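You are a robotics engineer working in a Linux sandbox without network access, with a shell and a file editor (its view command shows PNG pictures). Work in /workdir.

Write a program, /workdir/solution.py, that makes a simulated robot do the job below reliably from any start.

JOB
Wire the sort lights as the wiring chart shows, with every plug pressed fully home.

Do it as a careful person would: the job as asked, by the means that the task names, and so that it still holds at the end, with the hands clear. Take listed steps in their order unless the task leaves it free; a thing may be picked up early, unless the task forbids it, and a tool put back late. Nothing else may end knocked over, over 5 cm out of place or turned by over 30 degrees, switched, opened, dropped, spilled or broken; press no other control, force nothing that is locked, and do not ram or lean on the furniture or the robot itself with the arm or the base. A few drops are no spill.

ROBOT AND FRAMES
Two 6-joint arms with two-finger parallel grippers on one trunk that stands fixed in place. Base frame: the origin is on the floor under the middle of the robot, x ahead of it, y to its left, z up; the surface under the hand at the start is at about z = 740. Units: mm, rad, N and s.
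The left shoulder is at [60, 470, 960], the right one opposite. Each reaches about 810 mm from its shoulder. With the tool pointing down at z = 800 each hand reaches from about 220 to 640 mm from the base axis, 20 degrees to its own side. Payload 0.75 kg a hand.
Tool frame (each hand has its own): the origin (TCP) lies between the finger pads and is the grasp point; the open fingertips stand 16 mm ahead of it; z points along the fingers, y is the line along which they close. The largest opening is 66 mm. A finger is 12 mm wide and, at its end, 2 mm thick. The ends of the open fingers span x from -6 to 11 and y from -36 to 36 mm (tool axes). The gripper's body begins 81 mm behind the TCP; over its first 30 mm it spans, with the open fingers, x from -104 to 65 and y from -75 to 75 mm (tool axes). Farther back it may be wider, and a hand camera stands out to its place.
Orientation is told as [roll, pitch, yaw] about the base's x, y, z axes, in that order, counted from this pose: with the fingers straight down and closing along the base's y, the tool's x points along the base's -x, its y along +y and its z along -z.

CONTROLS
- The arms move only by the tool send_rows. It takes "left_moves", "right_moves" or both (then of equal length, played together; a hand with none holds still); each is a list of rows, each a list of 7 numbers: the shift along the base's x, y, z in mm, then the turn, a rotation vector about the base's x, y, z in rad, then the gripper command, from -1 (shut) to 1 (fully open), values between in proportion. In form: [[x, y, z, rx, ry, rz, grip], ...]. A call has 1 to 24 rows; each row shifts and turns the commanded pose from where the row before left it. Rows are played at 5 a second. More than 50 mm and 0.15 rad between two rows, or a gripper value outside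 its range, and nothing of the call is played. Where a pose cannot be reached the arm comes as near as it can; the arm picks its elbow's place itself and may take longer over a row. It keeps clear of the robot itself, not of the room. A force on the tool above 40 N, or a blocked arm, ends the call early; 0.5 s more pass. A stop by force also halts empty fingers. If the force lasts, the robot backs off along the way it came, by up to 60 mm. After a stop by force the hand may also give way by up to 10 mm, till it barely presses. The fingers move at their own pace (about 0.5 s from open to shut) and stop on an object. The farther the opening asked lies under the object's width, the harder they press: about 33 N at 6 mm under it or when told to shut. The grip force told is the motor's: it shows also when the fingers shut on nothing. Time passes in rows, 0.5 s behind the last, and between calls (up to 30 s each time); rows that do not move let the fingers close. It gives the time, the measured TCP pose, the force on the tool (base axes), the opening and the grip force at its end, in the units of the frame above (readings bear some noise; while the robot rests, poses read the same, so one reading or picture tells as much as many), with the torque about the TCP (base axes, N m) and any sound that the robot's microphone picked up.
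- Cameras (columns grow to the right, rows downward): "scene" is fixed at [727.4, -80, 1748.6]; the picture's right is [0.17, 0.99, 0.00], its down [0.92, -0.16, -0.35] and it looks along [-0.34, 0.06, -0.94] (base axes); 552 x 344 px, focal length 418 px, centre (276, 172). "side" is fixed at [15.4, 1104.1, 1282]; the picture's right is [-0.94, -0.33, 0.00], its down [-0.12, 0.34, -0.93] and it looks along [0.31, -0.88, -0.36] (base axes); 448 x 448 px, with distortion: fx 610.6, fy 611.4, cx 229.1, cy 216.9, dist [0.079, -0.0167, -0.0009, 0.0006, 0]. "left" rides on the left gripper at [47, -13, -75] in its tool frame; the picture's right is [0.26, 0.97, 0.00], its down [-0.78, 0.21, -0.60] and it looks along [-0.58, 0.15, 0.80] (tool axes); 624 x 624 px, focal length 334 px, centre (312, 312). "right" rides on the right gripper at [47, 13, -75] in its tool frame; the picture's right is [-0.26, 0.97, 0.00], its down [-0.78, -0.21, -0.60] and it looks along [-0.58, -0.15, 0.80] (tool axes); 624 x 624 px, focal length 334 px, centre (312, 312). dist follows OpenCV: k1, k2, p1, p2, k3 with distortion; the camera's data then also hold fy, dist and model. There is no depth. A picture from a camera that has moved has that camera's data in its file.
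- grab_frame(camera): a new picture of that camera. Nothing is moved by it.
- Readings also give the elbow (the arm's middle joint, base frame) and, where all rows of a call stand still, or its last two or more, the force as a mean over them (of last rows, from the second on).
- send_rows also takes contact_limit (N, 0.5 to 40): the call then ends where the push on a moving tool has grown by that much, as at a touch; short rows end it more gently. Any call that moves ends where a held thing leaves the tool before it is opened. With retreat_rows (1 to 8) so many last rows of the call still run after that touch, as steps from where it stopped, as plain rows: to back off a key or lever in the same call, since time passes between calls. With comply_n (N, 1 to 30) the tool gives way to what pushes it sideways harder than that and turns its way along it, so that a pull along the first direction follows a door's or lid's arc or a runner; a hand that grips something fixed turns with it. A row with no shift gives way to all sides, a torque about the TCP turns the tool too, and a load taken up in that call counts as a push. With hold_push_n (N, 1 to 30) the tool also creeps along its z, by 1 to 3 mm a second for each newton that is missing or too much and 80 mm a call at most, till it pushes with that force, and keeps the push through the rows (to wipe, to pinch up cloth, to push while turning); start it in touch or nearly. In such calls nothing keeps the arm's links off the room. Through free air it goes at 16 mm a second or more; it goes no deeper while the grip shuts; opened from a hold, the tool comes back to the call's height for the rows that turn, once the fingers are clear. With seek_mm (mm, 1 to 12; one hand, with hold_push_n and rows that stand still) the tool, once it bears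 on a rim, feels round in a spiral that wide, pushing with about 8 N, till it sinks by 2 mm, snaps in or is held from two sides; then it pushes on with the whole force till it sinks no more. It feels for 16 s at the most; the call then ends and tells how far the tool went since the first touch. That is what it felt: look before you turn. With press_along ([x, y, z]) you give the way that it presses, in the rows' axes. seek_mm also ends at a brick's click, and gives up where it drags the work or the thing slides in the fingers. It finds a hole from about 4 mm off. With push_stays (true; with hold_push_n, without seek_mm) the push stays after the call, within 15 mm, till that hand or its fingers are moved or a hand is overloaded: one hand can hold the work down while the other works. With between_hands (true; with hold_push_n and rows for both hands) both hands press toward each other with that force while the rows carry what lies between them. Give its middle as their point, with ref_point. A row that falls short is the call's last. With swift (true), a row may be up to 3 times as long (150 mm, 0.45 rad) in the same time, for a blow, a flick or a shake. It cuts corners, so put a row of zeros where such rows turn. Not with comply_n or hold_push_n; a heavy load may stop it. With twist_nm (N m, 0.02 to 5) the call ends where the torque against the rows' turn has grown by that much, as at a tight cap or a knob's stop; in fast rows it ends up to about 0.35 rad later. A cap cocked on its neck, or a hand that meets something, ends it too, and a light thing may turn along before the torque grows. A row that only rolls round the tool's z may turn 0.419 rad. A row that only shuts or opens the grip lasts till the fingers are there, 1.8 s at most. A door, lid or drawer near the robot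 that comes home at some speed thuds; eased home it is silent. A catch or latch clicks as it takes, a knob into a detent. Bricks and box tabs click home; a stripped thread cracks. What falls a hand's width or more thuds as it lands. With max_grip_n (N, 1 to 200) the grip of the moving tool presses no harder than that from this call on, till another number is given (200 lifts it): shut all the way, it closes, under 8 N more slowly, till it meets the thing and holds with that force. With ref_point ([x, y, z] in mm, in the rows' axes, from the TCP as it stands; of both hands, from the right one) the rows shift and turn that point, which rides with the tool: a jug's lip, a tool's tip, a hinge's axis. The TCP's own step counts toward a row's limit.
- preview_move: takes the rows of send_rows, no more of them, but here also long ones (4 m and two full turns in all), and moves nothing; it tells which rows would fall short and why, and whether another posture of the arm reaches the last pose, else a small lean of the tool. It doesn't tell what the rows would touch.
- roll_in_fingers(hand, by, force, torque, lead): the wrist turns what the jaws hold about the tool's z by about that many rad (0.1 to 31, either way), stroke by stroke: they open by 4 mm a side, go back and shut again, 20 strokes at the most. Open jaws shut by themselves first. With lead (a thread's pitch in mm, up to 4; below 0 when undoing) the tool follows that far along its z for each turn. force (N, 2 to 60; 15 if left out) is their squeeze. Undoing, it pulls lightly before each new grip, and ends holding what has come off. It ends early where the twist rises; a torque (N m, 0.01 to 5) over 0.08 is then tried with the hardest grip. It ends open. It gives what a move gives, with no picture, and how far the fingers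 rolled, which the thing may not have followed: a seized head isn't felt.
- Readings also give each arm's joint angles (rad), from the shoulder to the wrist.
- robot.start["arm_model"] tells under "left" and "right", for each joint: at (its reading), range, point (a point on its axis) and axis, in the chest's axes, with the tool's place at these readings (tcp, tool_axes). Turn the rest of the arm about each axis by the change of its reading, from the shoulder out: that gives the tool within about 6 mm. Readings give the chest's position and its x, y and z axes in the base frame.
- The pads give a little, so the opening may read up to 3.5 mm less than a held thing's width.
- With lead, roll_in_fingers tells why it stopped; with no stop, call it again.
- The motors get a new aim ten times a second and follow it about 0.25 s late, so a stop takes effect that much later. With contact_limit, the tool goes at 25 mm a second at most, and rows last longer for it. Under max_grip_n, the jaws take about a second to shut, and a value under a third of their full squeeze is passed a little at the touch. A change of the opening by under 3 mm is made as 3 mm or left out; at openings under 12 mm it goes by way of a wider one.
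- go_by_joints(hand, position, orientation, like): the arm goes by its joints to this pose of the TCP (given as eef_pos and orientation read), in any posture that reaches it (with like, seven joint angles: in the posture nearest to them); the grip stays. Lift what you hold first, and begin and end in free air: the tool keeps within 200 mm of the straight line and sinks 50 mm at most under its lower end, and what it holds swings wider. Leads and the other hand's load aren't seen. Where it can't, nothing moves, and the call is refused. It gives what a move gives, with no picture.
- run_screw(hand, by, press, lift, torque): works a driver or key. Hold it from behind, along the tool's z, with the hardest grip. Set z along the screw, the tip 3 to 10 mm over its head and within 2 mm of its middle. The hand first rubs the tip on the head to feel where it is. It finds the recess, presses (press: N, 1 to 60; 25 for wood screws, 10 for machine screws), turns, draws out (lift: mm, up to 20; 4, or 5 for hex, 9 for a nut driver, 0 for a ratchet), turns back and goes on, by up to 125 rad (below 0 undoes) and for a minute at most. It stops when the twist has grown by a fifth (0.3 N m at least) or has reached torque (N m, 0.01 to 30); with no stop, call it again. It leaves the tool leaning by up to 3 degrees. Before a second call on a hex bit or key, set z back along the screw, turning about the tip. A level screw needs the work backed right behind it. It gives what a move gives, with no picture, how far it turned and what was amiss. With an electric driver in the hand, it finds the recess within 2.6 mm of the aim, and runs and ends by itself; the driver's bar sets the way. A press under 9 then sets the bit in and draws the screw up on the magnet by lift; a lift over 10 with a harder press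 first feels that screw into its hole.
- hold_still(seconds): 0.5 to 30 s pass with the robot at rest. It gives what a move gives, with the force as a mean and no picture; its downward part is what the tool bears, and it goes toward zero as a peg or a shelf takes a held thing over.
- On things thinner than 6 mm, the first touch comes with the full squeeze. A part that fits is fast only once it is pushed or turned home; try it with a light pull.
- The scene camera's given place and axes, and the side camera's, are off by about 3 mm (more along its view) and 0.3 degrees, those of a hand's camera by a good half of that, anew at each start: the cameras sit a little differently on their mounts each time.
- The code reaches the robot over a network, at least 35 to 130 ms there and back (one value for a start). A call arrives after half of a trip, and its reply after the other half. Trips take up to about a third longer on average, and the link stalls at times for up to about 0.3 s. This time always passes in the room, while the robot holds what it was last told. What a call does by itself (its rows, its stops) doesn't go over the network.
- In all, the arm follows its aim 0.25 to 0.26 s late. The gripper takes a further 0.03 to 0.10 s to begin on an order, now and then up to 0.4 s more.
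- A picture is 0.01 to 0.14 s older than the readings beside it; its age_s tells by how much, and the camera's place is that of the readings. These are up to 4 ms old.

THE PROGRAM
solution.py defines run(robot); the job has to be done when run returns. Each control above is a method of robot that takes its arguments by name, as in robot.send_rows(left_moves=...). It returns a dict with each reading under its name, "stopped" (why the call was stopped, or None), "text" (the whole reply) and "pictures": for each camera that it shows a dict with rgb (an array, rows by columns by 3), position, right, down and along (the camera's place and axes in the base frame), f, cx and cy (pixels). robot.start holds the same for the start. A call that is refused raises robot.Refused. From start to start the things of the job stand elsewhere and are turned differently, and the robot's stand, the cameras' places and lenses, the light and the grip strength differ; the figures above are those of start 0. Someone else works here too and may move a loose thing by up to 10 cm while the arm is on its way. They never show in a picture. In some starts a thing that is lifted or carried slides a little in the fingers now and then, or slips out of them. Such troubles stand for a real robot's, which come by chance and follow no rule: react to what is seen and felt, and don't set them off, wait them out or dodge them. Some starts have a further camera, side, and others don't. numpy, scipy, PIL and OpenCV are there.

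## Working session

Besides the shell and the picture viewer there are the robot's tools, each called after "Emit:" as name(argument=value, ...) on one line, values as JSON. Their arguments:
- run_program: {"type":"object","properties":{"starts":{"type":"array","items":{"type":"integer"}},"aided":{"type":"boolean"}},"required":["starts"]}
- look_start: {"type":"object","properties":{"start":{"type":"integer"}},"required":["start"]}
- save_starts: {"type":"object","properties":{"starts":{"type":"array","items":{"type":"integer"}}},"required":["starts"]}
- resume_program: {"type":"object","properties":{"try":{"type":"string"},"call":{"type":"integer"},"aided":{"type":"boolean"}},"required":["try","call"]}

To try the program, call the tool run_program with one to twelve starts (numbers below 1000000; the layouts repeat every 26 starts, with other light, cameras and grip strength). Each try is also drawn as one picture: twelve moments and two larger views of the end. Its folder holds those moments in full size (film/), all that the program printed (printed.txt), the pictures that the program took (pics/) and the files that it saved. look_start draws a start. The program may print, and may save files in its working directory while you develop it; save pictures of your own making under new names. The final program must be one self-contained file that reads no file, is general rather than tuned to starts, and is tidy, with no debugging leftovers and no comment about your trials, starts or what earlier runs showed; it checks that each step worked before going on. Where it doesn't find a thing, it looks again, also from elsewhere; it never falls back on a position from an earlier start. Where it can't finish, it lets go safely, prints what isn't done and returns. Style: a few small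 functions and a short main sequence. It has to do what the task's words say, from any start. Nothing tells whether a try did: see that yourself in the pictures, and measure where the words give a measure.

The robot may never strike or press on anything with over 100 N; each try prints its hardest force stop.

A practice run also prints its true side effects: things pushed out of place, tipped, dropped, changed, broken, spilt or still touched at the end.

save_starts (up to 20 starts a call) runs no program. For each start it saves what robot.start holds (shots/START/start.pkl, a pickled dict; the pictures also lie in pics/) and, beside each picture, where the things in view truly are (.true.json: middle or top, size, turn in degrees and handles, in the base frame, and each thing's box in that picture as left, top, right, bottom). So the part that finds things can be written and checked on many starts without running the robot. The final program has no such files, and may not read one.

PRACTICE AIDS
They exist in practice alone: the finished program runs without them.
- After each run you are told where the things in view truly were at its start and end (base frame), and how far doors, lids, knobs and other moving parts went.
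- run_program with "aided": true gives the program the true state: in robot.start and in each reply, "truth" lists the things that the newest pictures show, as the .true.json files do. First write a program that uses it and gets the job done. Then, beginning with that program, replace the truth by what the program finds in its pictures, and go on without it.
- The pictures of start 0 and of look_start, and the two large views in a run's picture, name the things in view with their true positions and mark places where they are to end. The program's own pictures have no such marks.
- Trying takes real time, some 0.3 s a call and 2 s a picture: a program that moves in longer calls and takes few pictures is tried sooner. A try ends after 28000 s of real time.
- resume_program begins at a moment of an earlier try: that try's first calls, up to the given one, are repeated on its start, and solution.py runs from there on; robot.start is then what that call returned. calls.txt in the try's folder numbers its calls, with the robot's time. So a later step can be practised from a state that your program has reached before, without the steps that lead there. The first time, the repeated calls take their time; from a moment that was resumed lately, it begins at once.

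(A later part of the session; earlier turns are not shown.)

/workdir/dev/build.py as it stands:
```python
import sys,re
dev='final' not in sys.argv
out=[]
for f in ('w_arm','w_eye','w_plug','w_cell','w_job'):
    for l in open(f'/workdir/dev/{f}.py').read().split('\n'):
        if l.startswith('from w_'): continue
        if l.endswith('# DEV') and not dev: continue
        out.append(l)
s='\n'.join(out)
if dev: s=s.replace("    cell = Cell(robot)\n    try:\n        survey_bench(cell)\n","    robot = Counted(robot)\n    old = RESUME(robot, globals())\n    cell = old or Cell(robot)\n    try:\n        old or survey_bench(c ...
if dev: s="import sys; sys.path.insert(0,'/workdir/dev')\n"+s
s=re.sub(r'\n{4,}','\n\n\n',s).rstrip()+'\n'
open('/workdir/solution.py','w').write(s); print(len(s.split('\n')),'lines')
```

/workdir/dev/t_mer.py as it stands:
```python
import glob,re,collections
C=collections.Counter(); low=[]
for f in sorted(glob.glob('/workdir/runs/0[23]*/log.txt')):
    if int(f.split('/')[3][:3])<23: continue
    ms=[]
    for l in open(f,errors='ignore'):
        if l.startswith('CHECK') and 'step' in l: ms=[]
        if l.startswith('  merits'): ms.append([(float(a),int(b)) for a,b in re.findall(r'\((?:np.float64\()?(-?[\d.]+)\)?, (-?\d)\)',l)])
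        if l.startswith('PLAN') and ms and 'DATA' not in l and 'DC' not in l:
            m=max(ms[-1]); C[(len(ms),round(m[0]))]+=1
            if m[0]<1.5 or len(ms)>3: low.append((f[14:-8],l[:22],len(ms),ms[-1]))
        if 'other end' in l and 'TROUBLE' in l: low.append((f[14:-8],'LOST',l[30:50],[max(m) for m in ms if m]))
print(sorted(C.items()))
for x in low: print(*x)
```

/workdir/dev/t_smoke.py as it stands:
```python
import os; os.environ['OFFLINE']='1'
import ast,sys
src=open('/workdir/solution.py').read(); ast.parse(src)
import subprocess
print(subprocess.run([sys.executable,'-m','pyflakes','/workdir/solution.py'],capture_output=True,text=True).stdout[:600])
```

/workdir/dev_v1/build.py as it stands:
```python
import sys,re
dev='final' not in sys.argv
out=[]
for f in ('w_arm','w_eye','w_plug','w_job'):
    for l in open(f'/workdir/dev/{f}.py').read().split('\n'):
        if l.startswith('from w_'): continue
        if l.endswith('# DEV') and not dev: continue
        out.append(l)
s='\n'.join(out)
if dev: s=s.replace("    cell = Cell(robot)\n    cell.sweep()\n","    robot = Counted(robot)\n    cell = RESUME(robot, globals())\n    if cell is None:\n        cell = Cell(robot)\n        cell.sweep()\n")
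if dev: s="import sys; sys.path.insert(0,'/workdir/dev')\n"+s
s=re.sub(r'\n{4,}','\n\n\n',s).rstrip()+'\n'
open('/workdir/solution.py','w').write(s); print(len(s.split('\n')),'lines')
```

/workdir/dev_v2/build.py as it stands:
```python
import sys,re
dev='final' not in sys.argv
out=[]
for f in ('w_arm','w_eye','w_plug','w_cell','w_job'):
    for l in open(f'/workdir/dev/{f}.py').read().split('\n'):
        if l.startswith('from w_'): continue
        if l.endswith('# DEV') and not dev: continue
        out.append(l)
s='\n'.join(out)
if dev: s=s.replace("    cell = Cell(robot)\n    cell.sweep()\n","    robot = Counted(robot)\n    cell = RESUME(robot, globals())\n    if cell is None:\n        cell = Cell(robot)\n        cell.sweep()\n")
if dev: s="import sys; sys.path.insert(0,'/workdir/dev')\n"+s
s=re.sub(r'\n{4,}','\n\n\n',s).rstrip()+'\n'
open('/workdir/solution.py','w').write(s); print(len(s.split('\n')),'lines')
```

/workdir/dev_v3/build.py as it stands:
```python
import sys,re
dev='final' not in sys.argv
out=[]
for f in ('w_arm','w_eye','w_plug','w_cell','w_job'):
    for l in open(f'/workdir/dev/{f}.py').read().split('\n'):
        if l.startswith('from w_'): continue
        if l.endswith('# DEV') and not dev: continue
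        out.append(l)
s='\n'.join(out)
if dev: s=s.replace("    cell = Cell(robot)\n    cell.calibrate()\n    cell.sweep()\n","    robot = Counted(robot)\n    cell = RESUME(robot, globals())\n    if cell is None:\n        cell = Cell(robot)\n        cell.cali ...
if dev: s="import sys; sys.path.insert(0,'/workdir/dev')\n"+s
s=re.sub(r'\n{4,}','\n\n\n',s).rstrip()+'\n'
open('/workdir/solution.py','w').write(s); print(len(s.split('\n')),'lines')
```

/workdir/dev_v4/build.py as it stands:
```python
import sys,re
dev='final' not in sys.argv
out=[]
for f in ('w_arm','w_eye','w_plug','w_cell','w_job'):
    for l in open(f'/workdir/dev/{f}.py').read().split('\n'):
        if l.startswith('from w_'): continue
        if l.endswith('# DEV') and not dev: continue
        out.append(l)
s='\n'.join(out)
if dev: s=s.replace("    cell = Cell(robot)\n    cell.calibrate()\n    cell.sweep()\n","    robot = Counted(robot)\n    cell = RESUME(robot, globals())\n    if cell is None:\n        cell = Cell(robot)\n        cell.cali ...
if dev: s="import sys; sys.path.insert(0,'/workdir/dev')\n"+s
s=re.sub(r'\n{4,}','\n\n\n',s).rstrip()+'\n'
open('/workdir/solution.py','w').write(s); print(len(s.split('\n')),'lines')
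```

Emit:
run_program(starts=[168,143,144,145,146,147,148,149,150,151,153,155])

```text
start 168: the program ran to its end; ended at 1024 s after 793 calls; force stops 0; side effects: none; picture: runs/042_start168/film.png
truly, at the start (base frame, mm): power lead middle [332.0, 242.0, 743.0]; power plug middle [429.0, 283.0, 746.0], turned -82.0 degrees; power plug middle [436.0, 231.0, 746.0], turned -82.0 degrees; scanner lead middle [312.0, 8.0, 745.0]; scanner plug middle [410.0, 45.0, 746.0], turned -83.0 degrees; scanner plug middle [416.0, -7.0, 746.0], turned -84.0 degrees; link lead middle [322.0, 373.0, 743.0]; link plug middle [427.0, 396.0, 747.0], turned -92.0 degrees; link plug middle [425.0, 344.0, 747.0], turned -92.0 degrees; link lead middle [333.0, 117.0, 743.0]; link plug middle [416.0, 185.0, 747.0], turned -65.0 degrees; link plug middle [438.0, 138.0, 747.0], turned -65.0 degrees; link lead middle [320.0, -58.0, 744.0]; link plug middle [426.0, -61.0, 747.0], turned -107.0 degrees; link plug middle [414.0, -112.0, 747.0], turned -105.0 degrees; link lead middle [280.0, -201.0, 743.0]
truly, at the end (base frame, mm): power lead middle [549.0, 307.0, 816.0]; power plug middle [555.0, 420.0, 796.0], turned -180.0 degrees; power plug middle [555.0, 242.0, 796.0], turned 91.0 degrees; scanner lead middle [575.0, 263.0, 870.0]; scanner plug middle [555.0, 193.0, 797.0], turned 89.0 degrees; scanner plug middle [555.0, 330.0, 797.0], turned -90.0 degrees; link lead middle [537.0, 65.0, 803.0]; link plug middle [555.0, 142.0, 794.0], turned 90.0 degrees; link plug middle [555.0, 72.0, 794.0], turned 90.0 degrees; link lead middle [550.0, -53.0, 830.0]; link plug middle [555.0, -26.0, 794.0], turned 90.0 degrees; link plug middle [555.0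, 28.0, 794.0], turned 89.0 degrees; link lead middle [576.0, -49.0, 828.0]; link plug middle [555.0, -124.0, 794.0], turned -90.0 degrees; link plug middle [555.0, -71.0, 794.0], turned 90.0 degrees; link lead middle [539.0, -148.0, 810.0]
C OUT - D IN: this hand cannot bring the plug to its socket as it holds it
CONTROLLER OUT - A IN: this hand cannot bring the plug to its socket as it holds it
All leads are wired and their plugs are home.

start 143: the program ran to its end; ended at 1094 s after 917 calls; force stops 0; side effects: none; picture: runs/042_start143/film.png
truly, at the start (base frame, mm): power lead middle [360.0, 184.0, 743.0]; power plug middle [439.0, 254.0, 746.0], turned -63.0 degrees; power plug middle [463.0, 207.0, 746.0], turned -63.0 degrees; scanner lead middle [279.0, 48.0, 743.0]; scanner plug middle [375.0, 92.0, 746.0], turned -79.0 degrees; scanner plug middle [384.0, 41.0, 746.0], turned -79.0 degrees; link lead middle [364.0, 379.0, 743.0]; link plug middle [471.0, 396.0, 747.0], turned -95.0 degrees; link plug middle [466.0, 344.0, 747.0], turned -95.0 degrees; link lead middle [364.0, 71.0, 749.0]; link plug middle [463.0, 112.0, 747.0], turned -83.0 degrees; link plug middle [470.0, 60.0, 747.0], turned -83.0 degrees; link lead middle [337.0, -87.0, 743.0]; link plug middle [439.0, -119.0, 747.0], turned -121.0 degrees; link plug middle [412.0, -163.0, 747.0], turned -121.0 degrees; link lead middle [355.0, -216.0, 743.0]
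truly, at the end (base frame, mm): power lead middle [550.0, 262.0, 810.0]; power plug middle [555.0, 192.0, 796.0], turned 90.0 degrees; power plug middle [555.0, 370.0, 796.0], turned 0.0 degrees; scanner lead middle [583.0, 212.0, 863.0]; scanner plug middle [555.0, 142.0, 797.0], turned 89.0 degrees; scanner plug middle [555.0, 280.0, 797.0], turned -91.0 degrees; link lead middle [536.0, 6.0, 819.0]; link plug middle [555.0, 92.0, 794.0], turned 90.0 degrees; link plug middle [555.0, 22.0, 794.0], turned 90.0 degrees; link lead middle [541.0, -44.0, 806.0]; link plug middle [555.0, -77.0, 794.0], turned 90.0 degrees; link plug middle [555.0, -22.0, 794.0], turned 90.0 degrees; link lead middle [596.0, -143.0, 874.0]; link plug middle [555.0, -174.0, 794.0], turned -90.0 degrees; link plug middle [555.0, -121.0, 794.0], turned 90.0 degrees; link lead middle [561.0, -192.0, 849.0]
CONTROLLER OUT - A IN: the plug sits badly in the fingers
CONTROLLER OUT - A IN: stopped in row 1 (left hand): the held thing left the tool; the commanded pose is now the measured one
All leads are wired and their plugs are home.

start 144: the program ran to its end; ended at 974 s after 834 calls; force stops 0; side effects: none; picture: runs/042_start144/film.png
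truly, at the start (base frame, mm): power lead middle [262.0, 127.0, 743.0]; power plug middle [361.0, 163.0, 746.0], turned -84.0 degrees; power plug middle [367.0, 111.0, 746.0], turned -84.0 degrees; scanner lead middle [286.0, 6.0, 745.0]; scanner plug middle [386.0, -30.0, 747.0], turned -122.0 degrees; scanner plug middle [355.0, -73.0, 746.0], turned -123.0 degrees; link lead middle [305.0, 284.0, 743.0]; link plug middle [404.0, 325.0, 747.0], turned -82.0 degrees; link plug middle [412.0, 273.0, 747.0], turned -82.0 degrees; link lead middle [296.0, 31.0, 745.0]; link plug middle [392.0, 72.0, 747.0], turned -84.0 degrees; link plug middle [407.0, 20.0, 747.0], turned -86.0 degrees; link lead middle [263.0, -163.0, 743.0]; link plug middle [370.0, -169.0, 747.0], turned -107.0 degrees; link plug middle [355.0, -219.0, 747.0], turned -107.0 degrees; link lead middle [309.0, -310.0, 743.0]
truly, at the end (base frame, mm): power lead middle [500.0, 202.0, 815.0]; power plug middle [505.0, 142.0, 796.0], turned 94.0 degrees; power plug middle [505.0, 320.0, 796.0], turned -90.0 degrees; scanner lead middle [491.0, 141.0, 806.0]; scanner plug middle [505.0, 92.0, 797.0], turned 91.0 degrees; scanner plug middle [505.0, 230.0, 797.0], turned -92.0 degrees; link lead middle [499.0, -41.0, 815.0]; link plug middle [505.0, -28.0, 794.0], turned 90.0 degrees; link plug middle [505.0, 42.0, 794.0], turned 89.0 degrees; link lead middle [489.0, -82.0, 796.0]; link plug middle [505.0, -126.0, 794.0], turned -90.0 degrees; link plug middle [505.0, -72.0, 794.0], turned 89.0 degrees; link lead middle [552.0, -174.0, 809.0]; link plug middle [505.0, -170.0, 794.0], turned 90.0 degrees; link plug middle [505.0, -224.0, 794.0], turned 90.0 degrees; link lead middle [540.0, -253.0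, 854.0]
A OUT - B IN: this hand cannot bring the plug to its socket as it holds it
CONTROLLER OUT - A IN: this hand cannot bring the plug to its socket as it holds it
All leads are wired and their plugs are home.

start 145: the program ran to its end; ended at 1156 s after 944 calls; force stops 0; side effects: none; picture: runs/042_start145/film.png
truly, at the start (base frame, mm): power lead middle [367.0, 192.0, 743.0]; power plug middle [463.0, 236.0, 746.0], turned -79.0 degrees; power plug middle [472.0, 185.0, 746.0], turned -79.0 degrees; scanner lead middle [345.0, -37.0, 743.0]; scanner plug middle [429.0, 23.0, 746.0], turned -64.0 degrees; scanner plug middle [451.0, -24.0, 746.0], turned -64.0 degrees; link lead middle [324.0, 331.0, 743.0]; link plug middle [417.0, 385.0, 747.0], turned -74.0 degrees; link plug middle [431.0, 335.0, 747.0], turned -74.0 degrees; link lead middle [354.0, 119.0, 743.0]; link plug middle [457.0, 148.0, 747.0], turned -89.0 degrees; link plug middle [459.0, 96.0, 747.0], turned -89.0 degrees; link lead middle [281.0, -110.0, 743.0]; link plug middle [380.0, -70.0, 747.0], turned -82.0 degrees; link plug middle [388.0, -121.0, 747.0], turned -82.0 degrees; link lead middle [267.0, -293.0, 743.0]
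truly, at the end (base frame, mm): power lead middle [551.0, 263.0, 810.0]; power plug middle [555.0, 192.0, 796.0], turned 91.0 degrees; power plug middle [556.0, 370.0, 796.0], turned 0.0 degrees; scanner lead middle [582.0, 212.0, 863.0]; scanner plug middle [555.0, 142.0, 797.0], turned 90.0 degrees; scanner plug middle [556.0, 280.0, 797.0], turned -90.0 degrees; link lead middle [549.0, 2.0, 835.0]; link plug middle [555.0, 92.0, 794.0], turned 90.0 degrees; link plug middle [555.0, 22.0, 794.0], turned 91.0 degrees; link lead middle [521.0, -14.0, 808.0]; link plug middle [555.0, -76.0, 794.0], turned -90.0 degrees; link plug middle [555.0, -23.0, 794.0], turned 90.0 degrees; link lead middle [531.0, -121.0, 795.0]; link plug middle [555.0, -174.0, 794.0], turned -90.0 degrees; link plug middle [555.0, -120.0, 794.0], turned 90.0 degrees; link lead middle [565.0, -256.0, 886.0]
B OUT - C IN: this hand cannot bring the plug to its socket as it holds it
A OUT - B IN: this hand cannot bring the plug to its socket as it holds it
All leads are wired and their plugs are home.

start 146: the program ran to its end; ended at 983 s after 803 calls; force stops 0; side effects: none; picture: runs/042_start146/film.png
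truly, at the start (base frame, mm): power lead middle [365.0, 364.0, 743.0]; power plug middle [470.0, 350.0, 746.0], turned -112.0 degrees; power plug middle [451.0, 301.0, 746.0], turned -112.0 degrees; scanner lead middle [367.0, 65.0, 743.0]; scanner plug middle [468.0, 100.0, 746.0], turned -84.0 degrees; scanner plug middle [470.0, 48.0, 746.0], turned -88.0 degrees; link lead middle [364.0, 438.0, 743.0]; link plug middle [469.0, 459.0, 747.0], turned -93.0 degrees; link plug middle [467.0, 407.0, 747.0], turned -93.0 degrees; link lead middle [328.0, 239.0, 743.0]; link plug middle [435.0, 230.0, 747.0], turned -109.0 degrees; link plug middle [418.0, 180.0, 747.0], turned -109.0 degrees; link lead middle [317.0, 6.0, 743.0]; link plug middle [423.0, -14.0, 747.0], turned -112.0 degrees; link plug middle [401.0, -61.0, 747.0], turned -116.0 degrees; link lead middle [304.0, -168.0, 743.0]
truly, at the end (base frame, mm): power lead middle [582.0, 383.0, 883.0]; power plug middle [555.0, 292.0, 796.0], turned 91.0 degrees; power plug middle [555.0, 470.0, 796.0], turned 89.0 degrees; scanner lead middle [578.0, 303.0, 858.0]; scanner plug middle [555.0, 243.0, 797.0], turned 90.0 degrees; scanner plug middle [555.0, 380.0, 797.0], turned -90.0 degrees; link lead middle [537.0, 110.0, 807.0]; link plug middle [555.0, 192.0, 794.0], turned 90.0 degrees; link plug middle [555.0, 122.0, 794.0], turned 90.0 degrees; link lead middle [539.0, 1.0, 811.0]; link plug middle [555.0, 78.0, 794.0], turned 90.0 degrees; link plug middle [555.0, 24.0, 794.0], turned 89.0 degrees; link lead middle [567.0, 7.0, 822.0]; link plug middle [555.0, -74.0, 794.0], turned 90.0 degrees; link plug middle [555.0, -20.0, 794.0], turned 91.0 degrees; link lead middle [596.0, -161.0, 880.0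]
All leads are wired and their plugs are home.

start 147: the program ran to its end; ended at 973 s after 846 calls; force stops 0; side effects: none; picture: runs/042_start147/film.png
truly, at the start (base frame, mm): power lead middle [359.0, 152.0, 743.0]; power plug middle [461.0, 176.0, 746.0], turned -91.0 degrees; power plug middle [462.0, 125.0, 746.0], turned -94.0 degrees; scanner lead middle [338.0, -95.0, 743.0]; scanner plug middle [439.0, -53.0, 746.0], turned -75.0 degrees; scanner plug middle [438.0, -103.0, 746.0], turned -78.0 degrees; link lead middle [344.0, 328.0, 743.0]; link plug middle [451.0, 319.0, 747.0], turned -108.0 degrees; link plug middle [434.0, 270.0, 747.0], turned -108.0 degrees; link lead middle [337.0, 49.0, 743.0]; link plug middle [441.0, 66.0, 747.0], turned -93.0 degrees; link plug middle [441.0, 22.0, 747.0], turned -96.0 degrees; link lead middle [360.0, -180.0, 743.0]; link plug middle [464.0, -165.0, 747.0], turned -96.0 degrees; link plug middle [463.0, -214.0, 747.0], turned -98.0 degrees; link lead middle [349.0, -325.0, 743.0]
truly, at the end (base frame, mm): power lead middle [549.0, 207.0, 816.0]; power plug middle [555.0, 320.0, 796.0], turned 178.0 degrees; power plug middle [555.0, 143.0, 796.0], turned 89.0 degrees; scanner lead middle [567.0, 159.0, 875.0]; scanner plug middle [555.0, 93.0, 797.0], turned 90.0 degrees; scanner plug middle [555.0, 230.0, 797.0], turned -90.0 degrees; link lead middle [574.0, -10.0, 892.0]; link plug middle [555.0, -28.0, 794.0], turned 90.0 degrees; link plug middle [555.0, 42.0, 794.0], turned 90.0 degrees; link lead middle [541.0, -109.0, 806.0]; link plug middle [555.0, -126.0, 794.0], turned 90.0 degrees; link plug middle [555.0, -72.0, 794.0], turned 90.0 degrees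; link lead middle [580.0, -152.0, 822.0]; link plug middle [555.0, -224.0, 794.0], turned -89.0 degrees; link plug middle [555.0, -170.0, 794.0], turned 89.0 degrees; link lead middle [566.0, -241.0, 843.0]
A OUT - B IN: this hand cannot bring the plug to its socket as it holds it
SCANNER DATA - CONTROLLER DATA: this hand cannot bring the plug to its socket as it holds it
All leads are wired and their plugs are home.

start 148: the program ran to its end; ended at 1185 s after 1028 calls; force stops 0; side effects: none; picture: runs/042_start148/film.png
truly, at the start (base frame, mm): power lead middle [285.0, 255.0, 745.0]; power plug middle [391.0, 270.0, 746.0], turned -97.0 degrees; power plug middle [382.0, 219.0, 746.0], turned -97.0 degrees; scanner lead middle [286.0, -65.0, 745.0]; scanner plug middle [363.0, 9.0, 746.0], turned -57.0 degrees; scanner plug middle [387.0, -39.0, 747.0], turned -61.0 degrees; link lead middle [288.0, 396.0, 743.0]; link plug middle [396.0, 391.0, 747.0], turned -107.0 degrees; link plug middle [381.0, 341.0, 747.0], turned -107.0 degrees; link lead middle [288.0, 182.0, 745.0]; link plug middle [391.0, 154.0, 747.0], turned -117.0 degrees; link plug middle [368.0, 108.0, 747.0], turned -120.0 degrees; link lead middle [320.0, -100.0, 743.0]; link plug middle [427.0, -98.0, 747.0], turned -102.0 degrees; link plug middle [416.0, -149.0, 747.0], turned -100.0 degrees; link lead middle [323.0, -202.0, 743.0]
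truly, at the end (base frame, mm): power lead middle [498.0, 255.0, 816.0]; power plug middle [505.0, 192.0, 796.0], turned 90.0 degrees; power plug middle [505.0, 370.0, 796.0], turned -1.0 degrees; scanner lead middle [489.0, 187.0, 804.0]; scanner plug middle [505.0, 142.0, 797.0], turned 89.0 degrees; scanner plug middle [505.0, 280.0, 797.0], turned -91.0 degrees; link lead middle [486.0, 15.0, 803.0]; link plug middle [505.0, 92.0, 794.0], turned 90.0 degrees; link plug middle [505.0, 22.0, 794.0], turned 90.0 degrees; link lead middle [486.0, -76.0, 882.0]; link plug middle [505.0, -22.0, 794.0], turned 90.0 degrees; link plug middle [505.0, -76.0, 794.0], turned -90.0 degrees; link lead middle [479.0, -115.0, 797.0]; link plug middle [505.0, -174.0, 794.0], turned -90.0 degrees; link plug middle [505.0, -120.0, 794.0], turned 90.0 degrees; link lead middle [557.0, -263.0, 865.0]
B OUT - C IN: this hand cannot bring the plug to its socket as it holds it
A OUT - B IN: the plug is not where it was seen
A OUT - B IN: stopped in row 1 (left hand): the held thing left the tool; the commanded pose is now the measured one
SCANNER DATA - CONTROLLER DATA: this hand cannot bring the plug to its socket as it holds it
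SCANNER DATA - CONTROLLER DATA: the plug does not find the socket SCANNER DATA
All leads are wired and their plugs are home.

start 149: the program ran to its end; ended at 1133 s after 951 calls; force stops 0; side effects: none; picture: runs/042_start149/film.png
truly, at the start (base frame, mm): power lead middle [356.0, 210.0, 743.0]; power plug middle [440.0, 275.0, 746.0], turned -66.0 degrees; power plug middle [461.0, 227.0, 746.0], turned -66.0 degrees; scanner lead middle [372.0, 35.0, 744.0]; scanner plug middle [473.0, 62.0, 746.0], turned -88.0 degrees; scanner plug middle [475.0, 10.0, 746.0], turned -91.0 degrees; link lead middle [330.0, 368.0, 743.0]; link plug middle [436.0, 380.0, 747.0], turned -97.0 degrees; link plug middle [430.0, 329.0, 747.0], turned -97.0 degrees; link lead middle [347.0, 101.0, 745.0]; link plug middle [429.0, 177.0, 747.0], turned -60.0 degrees; link plug middle [445.0, 130.0, 747.0], turned -58.0 degrees; link lead middle [373.0, -76.0, 743.0]; link plug middle [480.0, -71.0, 747.0], turned -101.0 degrees; link plug middle [470.0, -122.0, 747.0], turned -101.0 degrees; link lead middle [292.0, -237.0, 743.0]
truly, at the end (base frame, mm): power lead middle [550.0, 312.0, 810.0]; power plug middle [555.0, 242.0, 797.0], turned 91.0 degrees; power plug middle [556.0, 420.0, 796.0], turned -1.0 degrees; scanner lead middle [570.0, 262.0, 883.0]; scanner plug middle [555.0, 330.0, 797.0], turned 90.0 degrees; scanner plug middle [555.0, 192.0, 797.0], turned 91.0 degrees; link lead middle [538.0, 64.0, 805.0]; link plug middle [555.0, 142.0, 794.0], turned 90.0 degrees; link plug middle [555.0, 72.0, 794.0], turned 90.0 degrees; link lead middle [606.0, -14.0, 867.0]; link plug middle [555.0, -26.0, 794.0], turned 90.0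 degrees; link plug middle [555.0, 28.0, 794.0], turned 89.0 degrees; link lead middle [544.0, -52.0, 810.0]; link plug middle [555.0, -70.0, 794.0], turned 90.0 degrees; link plug middle [555.0, -124.0, 794.0], turned 90.0 degrees; link lead middle [609.0, -213.0, 839.0]
B OUT - C IN: this hand cannot bring the plug to its socket as it holds it
CONTROLLER OUT - A IN: this hand cannot bring the plug to its socket as it holds it
SCANNER DATA - CONTROLLER DATA: the fingers do not come down beside the plug
SCANNER DATA - CONTROLLER DATA: the fingers do not come down beside the plug
SCANNER DATA - CONTROLLER DATA: the plug sits badly in the fingers
All leads are wired and their plugs are home.

start 150: the program ran to its end; ended at 1023 s after 902 calls; force stops 0; side effects: none; picture: runs/042_start150/film.png
truly, at the start (base frame, mm): power lead middle [361.0, 229.0, 743.0]; power plug middle [462.0, 199.0, 746.0], turned -120.0 degrees; power plug middle [436.0, 155.0, 746.0], turned -120.0 degrees; scanner lead middle [364.0, -104.0, 743.0]; scanner plug middle [460.0, -61.0, 746.0], turned -80.0 degrees; scanner plug middle [469.0, -112.0, 746.0], turned -80.0 degrees; link lead middle [345.0, 323.0, 743.0]; link plug middle [449.0, 352.0, 747.0], turned -88.0 degrees; link plug middle [451.0, 300.0, 747.0], turned -88.0 degrees; link lead middle [323.0, 29.0, 743.0]; link plug middle [427.0, 59.0, 747.0], turned -88.0 degrees; link plug middle [429.0, 7.0, 747.0], turned -88.0 degrees; link lead middle [354.0, -198.0, 743.0]; link plug middle [460.0, -178.0, 747.0], turned -93.0 degrees; link plug middle [457.0, -230.0, 747.0], turned -93.0 degrees; link lead middle [298.0, -330.0, 743.0]
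truly, at the end (base frame, mm): power lead middle [543.0, 223.0, 861.0]; power plug middle [555.0, 142.0, 796.0], turned 90.0 degrees; power plug middle [555.0, 320.0, 796.0], turned -91.0 degrees; scanner lead middle [544.0, 151.0, 872.0]; scanner plug middle [555.0, 92.0, 797.0], turned 89.0 degrees; scanner plug middle [555.0, 230.0, 797.0], turned -90.0 degrees; link lead middle [514.0, -3.0, 863.0]; link plug middle [555.0, 42.0, 794.0], turned 89.0 degrees; link plug middle [555.0, -28.0, 794.0], turned -89.0 degrees; link lead middle [539.0, -82.0, 797.0]; link plug middle [555.0, -126.0, 794.0], turned -90.0 degrees; link plug middle [555.0, -72.0, 794.0], turned 90.0 degrees; link lead middle [557.0, -147.0, 819.0]; link plug middle [555.0, -171.0, 794.0], turned 90.0 degrees; link plug middle [555.0, -224.0, 794.0], turned 90.0 degrees; link lead middle [551.0, -239.0, 826.0]
A OUT - B IN: this hand cannot bring the plug to its socket as it holds it
A OUT - B IN: this hand cannot bring the plug to its socket as it holds it
CONTROLLER OUT - A IN: this hand cannot bring the plug to its socket as it holds it
SCANNER DATA - CONTROLLER DATA: this hand cannot bring the plug to its socket as it holds it
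SCANNER DATA - CONTROLLER DATA: this hand cannot bring the plug to its socket as it holds it
All leads are wired and their plugs are home.

start 151: the program ran to its end; ended at 1089 s after 871 calls; force stops 0; side effects: none; picture: runs/042_start151/film.png
truly, at the start (base frame, mm): power lead middle [325.0, 317.0, 743.0]; power plug middle [417.0, 367.0, 746.0], turned -76.0 degrees; power plug middle [430.0, 317.0, 746.0], turned -76.0 degrees; scanner lead middle [337.0, 122.0, 743.0]; scanner plug middle [430.0, 171.0, 746.0], turned -77.0 degrees; scanner plug middle [442.0, 120.0, 746.0], turned -77.0 degrees; link lead middle [367.0, 495.0, 743.0]; link plug middle [474.0, 504.0, 747.0], turned -99.0 degrees; link plug middle [466.0, 453.0, 747.0], turned -99.0 degrees; link lead middle [340.0, 236.0, 743.0]; link plug middle [440.0, 277.0, 747.0], turned -81.0 degrees; link plug middle [448.0, 225.0, 747.0], turned -81.0 degrees; link lead middle [257.0, 18.0, 743.0]; link plug middle [347.0, 76.0, 747.0], turned -71.0 degrees; link plug middle [364.0, 27.0, 747.0], turned -71.0 degrees; link lead middle [339.0, -76.0, 743.0]
truly, at the end (base frame, mm): power lead middle [552.0, 401.0, 822.0]; power plug middle [555.0, 520.0, 796.0], turned 179.0 degrees; power plug middle [554.0, 342.0, 797.0], turned 89.0 degrees; scanner lead middle [583.0, 362.0, 867.0]; scanner plug middle [555.0, 292.0, 797.0], turned 88.0 degrees; scanner plug middle [555.0, 429.0, 797.0], turned -91.0 degrees; link lead middle [613.0, 209.0, 814.0]; link plug middle [555.0, 172.0, 794.0], turned 90.0 degrees; link plug middle [555.0, 242.0, 794.0], turned -90.0 degrees; link lead middle [531.0, 70.0, 797.0]; link plug middle [555.0, 128.0, 794.0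], turned 89.0 degrees; link plug middle [555.0, 74.0, 794.0], turned 89.0 degrees; link lead middle [523.0, 7.0, 860.0]; link plug middle [555.0, 30.0, 794.0], turned -91.0 degrees; link plug middle [555.0, -24.0, 794.0], turned 89.0 degrees; link lead middle [537.0, -52.0, 804.0]
C OUT - D IN: this hand cannot bring the plug to its socket as it holds it
A OUT - B IN: this hand cannot bring the plug to its socket as it holds it
SCANNER DATA - CONTROLLER DATA: the arm has not arrived
All leads are wired and their plugs are home.

start 153: the program ran to its end; ended at 1044 s after 839 calls; force stops 0; side effects: none; picture: runs/042_start153/film.png
truly, at the start (base frame, mm): power lead middle [289.0, 302.0, 743.0]; power plug middle [391.0, 329.0, 746.0], turned -89.0 degrees; power plug middle [392.0, 277.0, 746.0], turned -89.0 degrees; scanner lead middle [272.0, 35.0, 743.0]; scanner plug middle [350.0, 106.0, 746.0], turned -62.0 degrees; scanner plug middle [375.0, 60.0, 746.0], turned -62.0 degrees; link lead middle [302.0, 406.0, 743.0]; link plug middle [404.0, 441.0, 747.0], turned -85.0 degrees; link plug middle [408.0, 389.0, 747.0], turned -85.0 degrees; link lead middle [289.0, 163.0, 743.0]; link plug middle [371.0, 234.0, 747.0], turned -63.0 degrees; link plug middle [394.0, 187.0, 747.0], turned -63.0 degrees; link lead middle [278.0, -72.0, 744.0]; link plug middle [373.0, -9.0, 747.0], turned -67.0 degrees; link plug middle [376.0, -56.0, 747.0], turned -61.0 degrees; link lead middle [283.0, -132.0, 744.0]
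truly, at the end (base frame, mm): power lead middle [500.0, 356.0, 816.0]; power plug middle [505.0, 470.0, 796.0], turned 177.0 degrees; power plug middle [505.0, 292.0, 796.0], turned 89.0 degrees; scanner lead middle [537.0, 309.0, 866.0]; scanner plug middle [505.0, 380.0, 797.0], turned 90.0 degrees; scanner plug middle [505.0, 242.0, 797.0], turned 90.0 degrees; link lead middle [488.0, 110.0, 810.0]; link plug middle [505.0, 192.0, 794.0], turned 90.0 degrees; link plug middle [505.0, 122.0, 794.0], turned 90.0 degrees; link lead middle [483.0, 16.0, 803.0]; link plug middle [505.0, 78.0, 794.0], turned 90.0 degrees; link plug middle [505.0, 24.0, 794.0], turned 90.0 degrees; link lead middle [481.0, -14.0, 793.0]; link plug middle [505.0, -74.0, 794.0], turned -89.0 degrees; link plug middle [505.0, -20.0, 794.0], turned 90.0 degrees; link lead middle [499.0, -92.0, 825.0]
C OUT - D IN: the fingers do not come down beside the plug
D OUT - BUZZER IN: stopped in row 3 (right hand): the held thing left the tool; the commanded pose is now the measured one
All leads are wired and their plugs are home.

start 155: the program ran to its end; ended at 1098 s after 961 calls; force stops 1, the hardest at 40 N; side effects: none; picture: runs/042_start155/film.png
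truly, at the start (base frame, mm): power lead middle [321.0, 164.0, 743.0]; power plug middle [425.0, 196.0, 746.0], turned -81.0 degrees; power plug middle [420.0, 152.0, 746.0], turned -82.0 degrees; scanner lead middle [356.0, -106.0, 743.0]; scanner plug middle [450.0, -58.0, 746.0], turned -78.0 degrees; scanner plug middle [461.0, -109.0, 746.0], turned -77.0 degrees; link lead middle [338.0, 353.0, 743.0]; link plug middle [445.0, 343.0, 747.0], turned -109.0 degrees; link plug middle [428.0, 294.0, 747.0], turned -109.0 degrees; link lead middle [370.0, 81.0, 743.0]; link plug middle [478.0, 90.0, 747.0], turned -96.0 degrees; link plug middle [468.0, 40.0, 747.0], turned -102.0 degrees; link lead middle [375.0, -211.0, 743.0]; link plug middle [475.0, -174.0, 747.0], turned -84.0 degrees; link plug middle [481.0, -225.0, 747.0], turned -84.0 degrees; link lead middle [305.0, -279.0, 743.0]
truly, at the end (base frame, mm): power lead middle [551.0, 213.0, 810.0]; power plug middle [555.0, 142.0, 796.0], turned 90.0 degrees; power plug middle [556.0, 320.0, 796.0], turned 0.0 degrees; scanner lead middle [573.0, 162.0, 869.0]; scanner plug middle [555.0, 92.0, 797.0], turned 89.0 degrees; scanner plug middle [555.0, 230.0, 797.0], turned -90.0 degrees; link lead middle [549.0, -44.0, 818.0]; link plug middle [555.0, -28.0, 794.0], turned 89.0 degrees; link plug middle [555.0, 42.0, 794.0], turned 90.0 degrees; link lead middle [538.0, -82.0, 796.0]; link plug middle [555.0, -126.0, 794.0], turned -90.0 degrees; link plug middle [555.0, -72.0, 794.0], turned 90.0 degrees; link lead middle [600.0, -207.0, 800.0]; link plug middle [555.0, -170.0, 794.0], turned 90.0 degrees; link plug middle [555.0, -224.0, 794.0], turned 90.0 degrees; link lead middle [573.0,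 -292.0, 886.0]
A OUT - B IN: this hand cannot bring the plug to its socket as it holds it
A OUT - B IN: this hand cannot bring the plug to its socket as it holds it
A OUT - B IN: this hand cannot bring the plug to its socket as it holds it
CONTROLLER OUT - A IN: stopped in row 1 (right hand): the force on the tool passed its limit at 40 N (the readings are from after the stop); the commanded pose is now the measured one
SCANNER DATA - CONTROLLER DATA: this hand cannot bring the plug to its socket as it holds it
All leads are wired and their plugs are home.
```

```bash
cd /workdir && ls runs/042_start148 runs/042_start148/film && python3 dev/t_land.py 042 && python3 dev/t_mer.py 041,042 2>&1 | tail -15
```

```text
runs/042_start148:
calls.txt
check
film
film.png
keep
log.txt
pics
printed.txt
solution.py

runs/042_start148/film:
00_0s.png
01_52s.png
02_90s.png
03_142s.png
04_221s.png
05_348s.png
06_453s.png
07_616s.png
08_747s.png
09_910s.png
10_1062s.png
11_1185s.png
042 84 ok 0.77
   before [ 94. 134. 151. 162. 173. 186.]
   dy [-30. -12.  12.  27.  41.  53.]
   head [ 5. 17. 26. 37. 45. 49.]
   pitch [ 0.  2.  5. 10. 16. 22.]
   roll [ 1.  1.  4. 24. 91. 92.]
   looks [1. 1. 1. 1. 4. 5.]
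032_start64 PLAN ['C IN'] left 80  5 [(-3.4, 0), (1.5, 0)]
032_start64 PLAN ['C IN'] right 72 4 [(2.9, 1), (-3.4, 0), (-3.5, 0), (-3.4, 0)]
032_start82 PLAN ['D IN'] right 72 5 [(0.9, 0), (-3.5, 0), (-3.5, 0)]
032_start82 PLAN ['D IN'] right 60 5 [(2.9, 1)]
032_start82 PLAN ['D IN'] right 68 5 [(-3.5, 0), (0.8, 0), (-3.5, 0)]
036_start38 PLAN ['C IN'] right 52 6 [(2.2, 1)]
036_start38 PLAN ['C IN'] right 60 5 [(1.2, 0)]
036_start82 PLAN ['D IN'] right 64 5 [(0.9, 0), (-3.5, 0), (-3.5, 0)]
036_start82 PLAN ['D IN'] right 72 5 [(0.9, 0), (-3.5, 0), (-3.5, 0)]
036_start90 PLAN ['C IN'] right 68 8 [(-5.4, -1), (0.2, 0), (-5.4, -1)]
037_start116 PLAN ['C IN'] right 52 8 [(-5.4, -1), (0.3, 0), (-5.4, -1)]
037_start90 PLAN ['C IN'] right 64 8 [(0.2, 0), (-5.4, -1), (-5.4, -1)]
039_start102 LOST ead in A IN is not f []
039_start102 LOST ead in A IN is not f []
039_start108 PLAN ['A OUT'] left 72 5 [(1.0, 0)]
```

View /workdir/runs/042_start148/film.png

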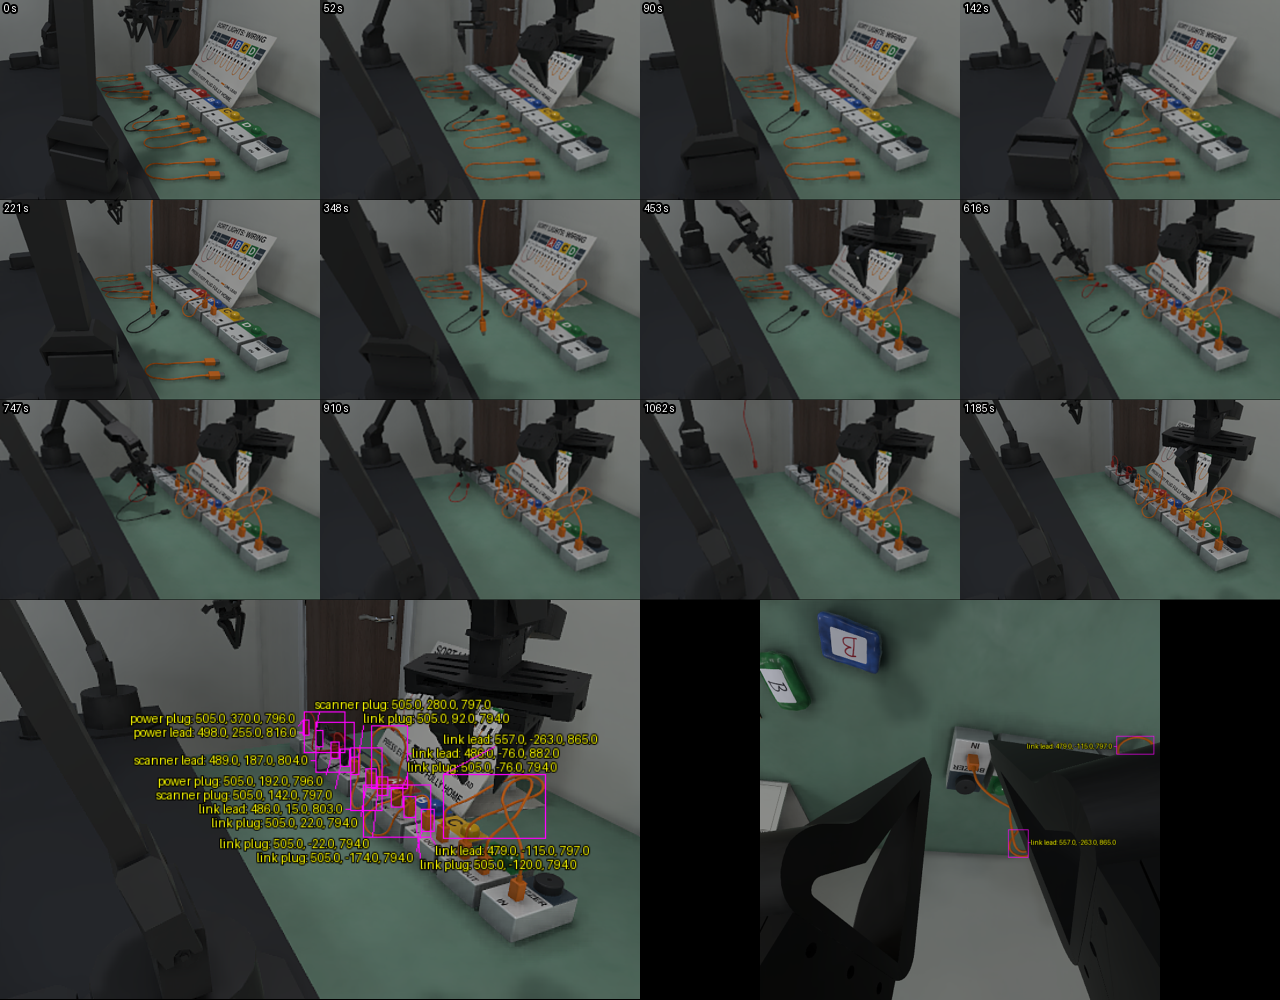

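```bash
cd /workdir && python3 dev/build.py final && wc solution.py && awk 'length>120' solution.py | head; grep -n "DEV\|LOG\|KEEP\|CHECK\|describe\|devlog\|open(" solution.py | head; python3 dev/t_smoke.py 2>&1 | tail -20
```

```text
1779 lines
 1778 12019 87057 solution.py
```

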